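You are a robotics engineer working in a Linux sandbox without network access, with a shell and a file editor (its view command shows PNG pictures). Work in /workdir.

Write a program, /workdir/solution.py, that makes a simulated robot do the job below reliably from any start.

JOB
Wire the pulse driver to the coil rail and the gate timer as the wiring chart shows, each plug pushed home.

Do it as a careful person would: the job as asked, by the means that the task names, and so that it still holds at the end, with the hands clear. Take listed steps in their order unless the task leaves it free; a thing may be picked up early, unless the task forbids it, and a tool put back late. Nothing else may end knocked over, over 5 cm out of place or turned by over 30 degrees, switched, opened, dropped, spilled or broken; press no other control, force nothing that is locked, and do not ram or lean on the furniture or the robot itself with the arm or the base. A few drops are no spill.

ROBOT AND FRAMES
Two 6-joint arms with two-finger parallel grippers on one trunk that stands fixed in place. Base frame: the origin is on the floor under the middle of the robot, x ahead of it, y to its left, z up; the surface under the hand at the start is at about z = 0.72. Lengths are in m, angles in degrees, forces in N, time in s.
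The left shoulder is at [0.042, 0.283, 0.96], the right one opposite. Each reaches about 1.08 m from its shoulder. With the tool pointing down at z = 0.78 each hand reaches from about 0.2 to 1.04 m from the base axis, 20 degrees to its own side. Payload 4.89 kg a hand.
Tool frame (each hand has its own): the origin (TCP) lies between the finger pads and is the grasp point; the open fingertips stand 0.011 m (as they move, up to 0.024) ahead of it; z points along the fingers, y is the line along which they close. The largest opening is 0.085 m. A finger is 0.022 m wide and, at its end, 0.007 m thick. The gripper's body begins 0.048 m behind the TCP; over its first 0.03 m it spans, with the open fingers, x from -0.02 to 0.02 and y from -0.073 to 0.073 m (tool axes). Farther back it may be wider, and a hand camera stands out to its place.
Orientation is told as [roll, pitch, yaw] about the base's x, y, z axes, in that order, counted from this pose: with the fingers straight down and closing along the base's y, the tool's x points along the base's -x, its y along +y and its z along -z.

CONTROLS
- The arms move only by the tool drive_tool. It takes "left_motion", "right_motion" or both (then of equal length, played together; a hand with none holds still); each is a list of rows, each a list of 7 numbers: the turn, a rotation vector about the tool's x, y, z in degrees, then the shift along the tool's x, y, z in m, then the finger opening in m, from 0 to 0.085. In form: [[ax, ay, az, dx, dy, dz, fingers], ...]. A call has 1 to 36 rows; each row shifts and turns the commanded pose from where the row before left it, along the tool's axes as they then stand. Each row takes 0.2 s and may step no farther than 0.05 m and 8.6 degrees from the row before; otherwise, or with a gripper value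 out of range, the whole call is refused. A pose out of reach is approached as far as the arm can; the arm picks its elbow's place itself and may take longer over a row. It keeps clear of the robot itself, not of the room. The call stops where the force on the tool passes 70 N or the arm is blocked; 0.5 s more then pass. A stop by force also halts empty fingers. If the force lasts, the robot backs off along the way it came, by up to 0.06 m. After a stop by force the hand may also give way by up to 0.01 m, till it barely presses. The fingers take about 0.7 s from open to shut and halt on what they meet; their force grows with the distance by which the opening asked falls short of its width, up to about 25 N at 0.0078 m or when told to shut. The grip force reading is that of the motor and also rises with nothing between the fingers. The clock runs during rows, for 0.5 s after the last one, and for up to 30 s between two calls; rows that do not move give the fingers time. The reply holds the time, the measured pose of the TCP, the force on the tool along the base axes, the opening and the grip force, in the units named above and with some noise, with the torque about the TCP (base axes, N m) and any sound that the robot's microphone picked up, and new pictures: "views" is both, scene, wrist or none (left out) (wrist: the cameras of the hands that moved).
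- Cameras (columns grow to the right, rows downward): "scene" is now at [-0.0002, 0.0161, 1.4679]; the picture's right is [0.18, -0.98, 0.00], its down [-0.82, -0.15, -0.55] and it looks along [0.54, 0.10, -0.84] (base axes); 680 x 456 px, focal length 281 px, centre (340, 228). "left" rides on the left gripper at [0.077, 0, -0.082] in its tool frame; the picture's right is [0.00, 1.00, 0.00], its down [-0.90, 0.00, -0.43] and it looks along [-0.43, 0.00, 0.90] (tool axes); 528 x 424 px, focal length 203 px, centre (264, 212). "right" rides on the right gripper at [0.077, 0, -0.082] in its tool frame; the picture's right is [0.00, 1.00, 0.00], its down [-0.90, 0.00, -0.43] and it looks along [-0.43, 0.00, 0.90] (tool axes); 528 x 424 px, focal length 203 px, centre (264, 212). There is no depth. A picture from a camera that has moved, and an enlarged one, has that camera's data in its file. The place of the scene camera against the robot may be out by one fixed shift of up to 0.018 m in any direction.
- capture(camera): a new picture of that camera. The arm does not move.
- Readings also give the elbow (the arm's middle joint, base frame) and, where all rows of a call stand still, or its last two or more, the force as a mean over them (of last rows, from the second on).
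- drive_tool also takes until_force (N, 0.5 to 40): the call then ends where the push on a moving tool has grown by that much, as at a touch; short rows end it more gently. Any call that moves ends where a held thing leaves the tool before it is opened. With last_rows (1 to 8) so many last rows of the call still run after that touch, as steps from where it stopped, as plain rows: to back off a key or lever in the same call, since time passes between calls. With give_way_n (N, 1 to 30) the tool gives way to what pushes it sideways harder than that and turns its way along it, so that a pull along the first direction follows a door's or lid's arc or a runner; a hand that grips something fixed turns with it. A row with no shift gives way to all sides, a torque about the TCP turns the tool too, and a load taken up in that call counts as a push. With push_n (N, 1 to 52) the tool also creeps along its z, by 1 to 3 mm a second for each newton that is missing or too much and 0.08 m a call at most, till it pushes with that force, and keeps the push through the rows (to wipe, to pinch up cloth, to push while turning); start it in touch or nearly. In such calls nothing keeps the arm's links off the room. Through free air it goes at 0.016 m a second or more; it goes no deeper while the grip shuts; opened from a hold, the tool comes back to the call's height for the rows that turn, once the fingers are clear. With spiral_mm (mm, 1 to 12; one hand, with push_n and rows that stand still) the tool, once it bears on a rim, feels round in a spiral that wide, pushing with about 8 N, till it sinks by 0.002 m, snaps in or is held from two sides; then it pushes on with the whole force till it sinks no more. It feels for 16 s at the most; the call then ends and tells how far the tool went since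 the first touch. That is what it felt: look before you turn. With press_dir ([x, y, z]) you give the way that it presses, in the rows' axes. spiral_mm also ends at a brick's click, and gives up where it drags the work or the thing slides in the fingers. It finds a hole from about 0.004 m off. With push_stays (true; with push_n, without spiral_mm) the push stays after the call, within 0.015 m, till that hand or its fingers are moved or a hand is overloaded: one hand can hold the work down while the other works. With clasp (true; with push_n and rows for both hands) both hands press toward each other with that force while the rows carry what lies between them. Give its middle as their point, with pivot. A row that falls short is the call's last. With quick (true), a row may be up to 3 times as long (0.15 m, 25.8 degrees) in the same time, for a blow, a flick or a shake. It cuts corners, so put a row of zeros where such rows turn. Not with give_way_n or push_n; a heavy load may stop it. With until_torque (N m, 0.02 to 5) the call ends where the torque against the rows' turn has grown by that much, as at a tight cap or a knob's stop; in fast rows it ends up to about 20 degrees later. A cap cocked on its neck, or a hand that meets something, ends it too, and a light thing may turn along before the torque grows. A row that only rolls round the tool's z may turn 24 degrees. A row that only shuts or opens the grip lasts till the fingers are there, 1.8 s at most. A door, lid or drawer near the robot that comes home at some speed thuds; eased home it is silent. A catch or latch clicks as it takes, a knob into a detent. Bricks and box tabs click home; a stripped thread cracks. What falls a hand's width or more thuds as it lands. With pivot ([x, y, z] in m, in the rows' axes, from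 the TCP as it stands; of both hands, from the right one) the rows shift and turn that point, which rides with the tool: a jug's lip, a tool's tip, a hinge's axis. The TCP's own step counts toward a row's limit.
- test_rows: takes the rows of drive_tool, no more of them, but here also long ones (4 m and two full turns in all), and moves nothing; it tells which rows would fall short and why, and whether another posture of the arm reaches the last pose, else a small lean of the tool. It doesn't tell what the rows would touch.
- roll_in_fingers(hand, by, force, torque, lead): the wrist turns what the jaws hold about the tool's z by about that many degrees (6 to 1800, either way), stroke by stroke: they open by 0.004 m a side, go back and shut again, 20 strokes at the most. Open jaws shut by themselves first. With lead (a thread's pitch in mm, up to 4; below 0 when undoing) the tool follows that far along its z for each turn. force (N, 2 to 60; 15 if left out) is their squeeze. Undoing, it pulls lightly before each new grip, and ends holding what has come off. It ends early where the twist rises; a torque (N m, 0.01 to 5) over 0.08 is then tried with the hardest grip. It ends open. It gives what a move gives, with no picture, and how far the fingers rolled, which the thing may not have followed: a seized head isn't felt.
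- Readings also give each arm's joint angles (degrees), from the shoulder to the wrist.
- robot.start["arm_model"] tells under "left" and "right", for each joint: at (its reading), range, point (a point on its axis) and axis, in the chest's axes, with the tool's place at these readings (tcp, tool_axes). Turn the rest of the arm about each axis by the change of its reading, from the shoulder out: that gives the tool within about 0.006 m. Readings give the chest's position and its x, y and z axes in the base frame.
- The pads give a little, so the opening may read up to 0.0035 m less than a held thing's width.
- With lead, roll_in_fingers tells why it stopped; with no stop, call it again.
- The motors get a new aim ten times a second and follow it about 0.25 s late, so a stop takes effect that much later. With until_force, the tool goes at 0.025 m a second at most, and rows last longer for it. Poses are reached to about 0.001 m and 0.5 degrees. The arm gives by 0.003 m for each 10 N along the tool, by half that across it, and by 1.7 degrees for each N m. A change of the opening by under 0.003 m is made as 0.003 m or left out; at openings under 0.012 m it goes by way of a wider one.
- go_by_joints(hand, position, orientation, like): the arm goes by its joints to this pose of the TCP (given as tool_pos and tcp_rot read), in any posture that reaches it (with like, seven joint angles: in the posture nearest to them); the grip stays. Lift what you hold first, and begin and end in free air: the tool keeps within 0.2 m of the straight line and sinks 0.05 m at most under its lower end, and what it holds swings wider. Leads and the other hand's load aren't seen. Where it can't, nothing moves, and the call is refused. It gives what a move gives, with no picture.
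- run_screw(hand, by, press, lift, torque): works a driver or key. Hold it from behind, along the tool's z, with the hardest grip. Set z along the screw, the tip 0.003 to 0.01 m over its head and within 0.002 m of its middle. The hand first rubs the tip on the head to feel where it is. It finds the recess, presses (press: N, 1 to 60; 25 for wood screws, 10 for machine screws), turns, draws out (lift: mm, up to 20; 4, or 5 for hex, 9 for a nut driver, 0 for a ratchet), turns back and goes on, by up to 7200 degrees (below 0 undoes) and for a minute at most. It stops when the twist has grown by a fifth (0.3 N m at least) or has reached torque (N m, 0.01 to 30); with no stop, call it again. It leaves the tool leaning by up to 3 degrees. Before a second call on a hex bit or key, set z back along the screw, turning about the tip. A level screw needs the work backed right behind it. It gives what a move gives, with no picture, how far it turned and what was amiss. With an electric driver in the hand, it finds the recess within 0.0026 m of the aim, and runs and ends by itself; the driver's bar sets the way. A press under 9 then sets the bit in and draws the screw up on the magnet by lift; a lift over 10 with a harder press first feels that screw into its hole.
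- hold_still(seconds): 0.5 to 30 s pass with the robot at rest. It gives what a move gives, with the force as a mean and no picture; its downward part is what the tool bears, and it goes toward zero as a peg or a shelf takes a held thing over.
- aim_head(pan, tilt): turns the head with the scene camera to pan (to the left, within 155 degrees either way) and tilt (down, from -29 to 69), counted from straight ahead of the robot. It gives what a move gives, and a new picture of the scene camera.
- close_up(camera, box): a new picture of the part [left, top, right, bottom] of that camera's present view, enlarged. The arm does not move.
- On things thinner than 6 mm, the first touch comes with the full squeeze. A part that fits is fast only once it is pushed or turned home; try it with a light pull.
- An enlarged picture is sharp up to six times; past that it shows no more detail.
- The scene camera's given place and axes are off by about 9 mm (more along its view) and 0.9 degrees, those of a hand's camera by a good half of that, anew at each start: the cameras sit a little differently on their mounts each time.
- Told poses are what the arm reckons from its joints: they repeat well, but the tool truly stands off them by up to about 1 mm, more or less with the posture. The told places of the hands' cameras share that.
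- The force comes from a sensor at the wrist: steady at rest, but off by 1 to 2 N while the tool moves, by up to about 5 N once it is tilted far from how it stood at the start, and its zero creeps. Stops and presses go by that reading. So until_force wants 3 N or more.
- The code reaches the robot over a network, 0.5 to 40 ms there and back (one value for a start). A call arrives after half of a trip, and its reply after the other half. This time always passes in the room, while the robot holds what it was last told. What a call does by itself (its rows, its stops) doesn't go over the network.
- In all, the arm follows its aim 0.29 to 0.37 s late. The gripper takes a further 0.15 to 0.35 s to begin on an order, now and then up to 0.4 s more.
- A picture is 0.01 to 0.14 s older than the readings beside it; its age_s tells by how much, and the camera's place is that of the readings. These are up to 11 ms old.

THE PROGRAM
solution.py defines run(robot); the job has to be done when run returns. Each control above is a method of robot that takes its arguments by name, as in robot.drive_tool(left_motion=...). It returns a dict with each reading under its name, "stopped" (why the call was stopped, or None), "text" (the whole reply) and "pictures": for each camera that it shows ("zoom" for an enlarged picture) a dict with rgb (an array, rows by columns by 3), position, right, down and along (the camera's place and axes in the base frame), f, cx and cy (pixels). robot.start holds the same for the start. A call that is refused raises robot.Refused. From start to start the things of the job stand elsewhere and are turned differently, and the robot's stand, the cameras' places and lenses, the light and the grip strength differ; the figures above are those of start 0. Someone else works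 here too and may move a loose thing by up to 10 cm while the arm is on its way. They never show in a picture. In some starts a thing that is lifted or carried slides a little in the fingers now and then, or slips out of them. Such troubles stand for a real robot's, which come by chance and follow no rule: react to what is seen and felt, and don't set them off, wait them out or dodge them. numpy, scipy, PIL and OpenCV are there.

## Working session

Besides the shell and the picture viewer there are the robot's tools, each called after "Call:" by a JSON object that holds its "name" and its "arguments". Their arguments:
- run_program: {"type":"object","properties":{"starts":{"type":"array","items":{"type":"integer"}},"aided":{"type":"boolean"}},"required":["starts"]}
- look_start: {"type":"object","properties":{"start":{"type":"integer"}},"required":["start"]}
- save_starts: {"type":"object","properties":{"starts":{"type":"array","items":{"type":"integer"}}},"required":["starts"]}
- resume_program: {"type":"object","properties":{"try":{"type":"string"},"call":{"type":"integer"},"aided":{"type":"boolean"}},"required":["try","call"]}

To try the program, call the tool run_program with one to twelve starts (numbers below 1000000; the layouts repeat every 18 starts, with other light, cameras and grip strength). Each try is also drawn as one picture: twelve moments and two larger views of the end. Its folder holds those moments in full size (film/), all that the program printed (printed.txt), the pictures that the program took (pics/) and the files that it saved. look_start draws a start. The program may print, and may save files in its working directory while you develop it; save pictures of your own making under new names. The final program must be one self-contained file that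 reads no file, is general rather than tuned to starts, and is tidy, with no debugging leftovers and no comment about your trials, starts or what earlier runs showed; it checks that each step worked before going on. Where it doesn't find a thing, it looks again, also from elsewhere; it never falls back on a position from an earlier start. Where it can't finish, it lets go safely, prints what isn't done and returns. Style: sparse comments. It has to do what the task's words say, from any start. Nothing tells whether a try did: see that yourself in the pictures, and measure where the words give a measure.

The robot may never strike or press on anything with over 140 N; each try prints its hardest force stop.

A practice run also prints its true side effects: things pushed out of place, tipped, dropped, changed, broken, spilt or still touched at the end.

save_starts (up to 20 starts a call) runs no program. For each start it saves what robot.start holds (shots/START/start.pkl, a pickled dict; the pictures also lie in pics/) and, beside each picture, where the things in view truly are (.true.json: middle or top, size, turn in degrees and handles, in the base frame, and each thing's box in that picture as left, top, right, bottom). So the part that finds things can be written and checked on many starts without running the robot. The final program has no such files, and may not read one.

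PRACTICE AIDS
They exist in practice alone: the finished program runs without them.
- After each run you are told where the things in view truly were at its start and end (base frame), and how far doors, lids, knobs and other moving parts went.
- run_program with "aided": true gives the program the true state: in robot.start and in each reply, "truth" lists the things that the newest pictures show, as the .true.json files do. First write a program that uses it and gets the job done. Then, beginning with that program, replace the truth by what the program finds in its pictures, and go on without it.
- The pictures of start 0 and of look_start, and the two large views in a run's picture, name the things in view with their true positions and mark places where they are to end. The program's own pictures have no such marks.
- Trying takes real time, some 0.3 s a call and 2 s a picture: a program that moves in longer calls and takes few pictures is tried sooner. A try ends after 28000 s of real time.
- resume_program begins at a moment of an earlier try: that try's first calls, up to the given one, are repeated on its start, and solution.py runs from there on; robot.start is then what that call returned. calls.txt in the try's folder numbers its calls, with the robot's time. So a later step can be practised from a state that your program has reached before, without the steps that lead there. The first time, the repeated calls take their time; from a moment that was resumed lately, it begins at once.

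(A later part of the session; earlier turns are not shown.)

View /workdir/v/a.png

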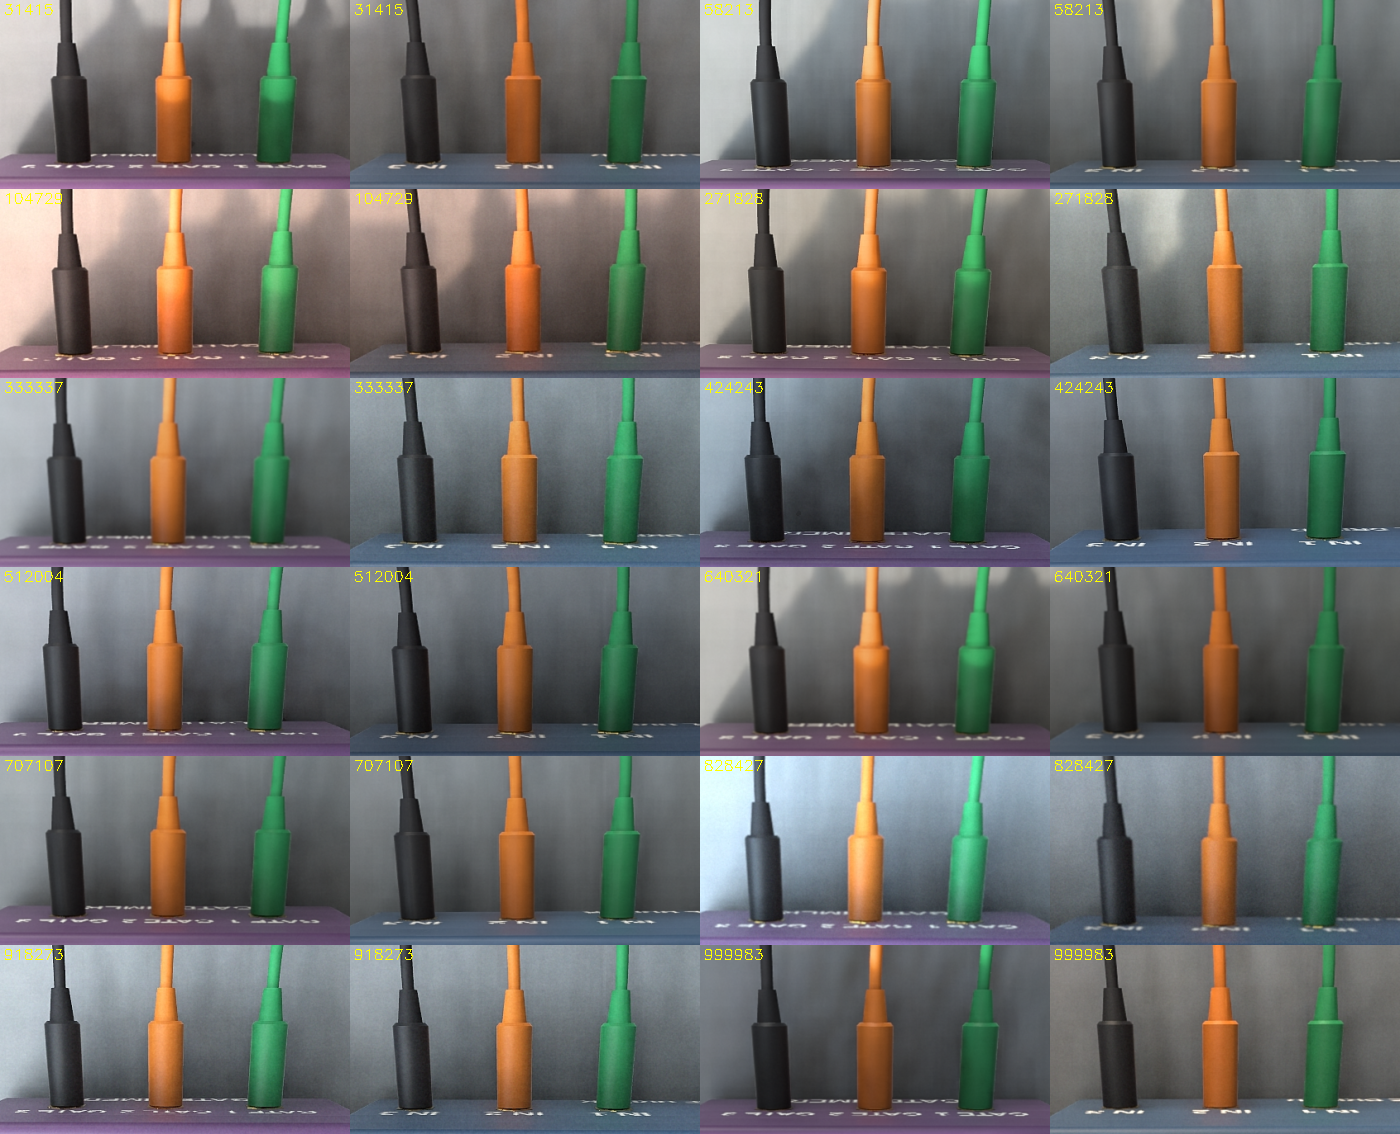

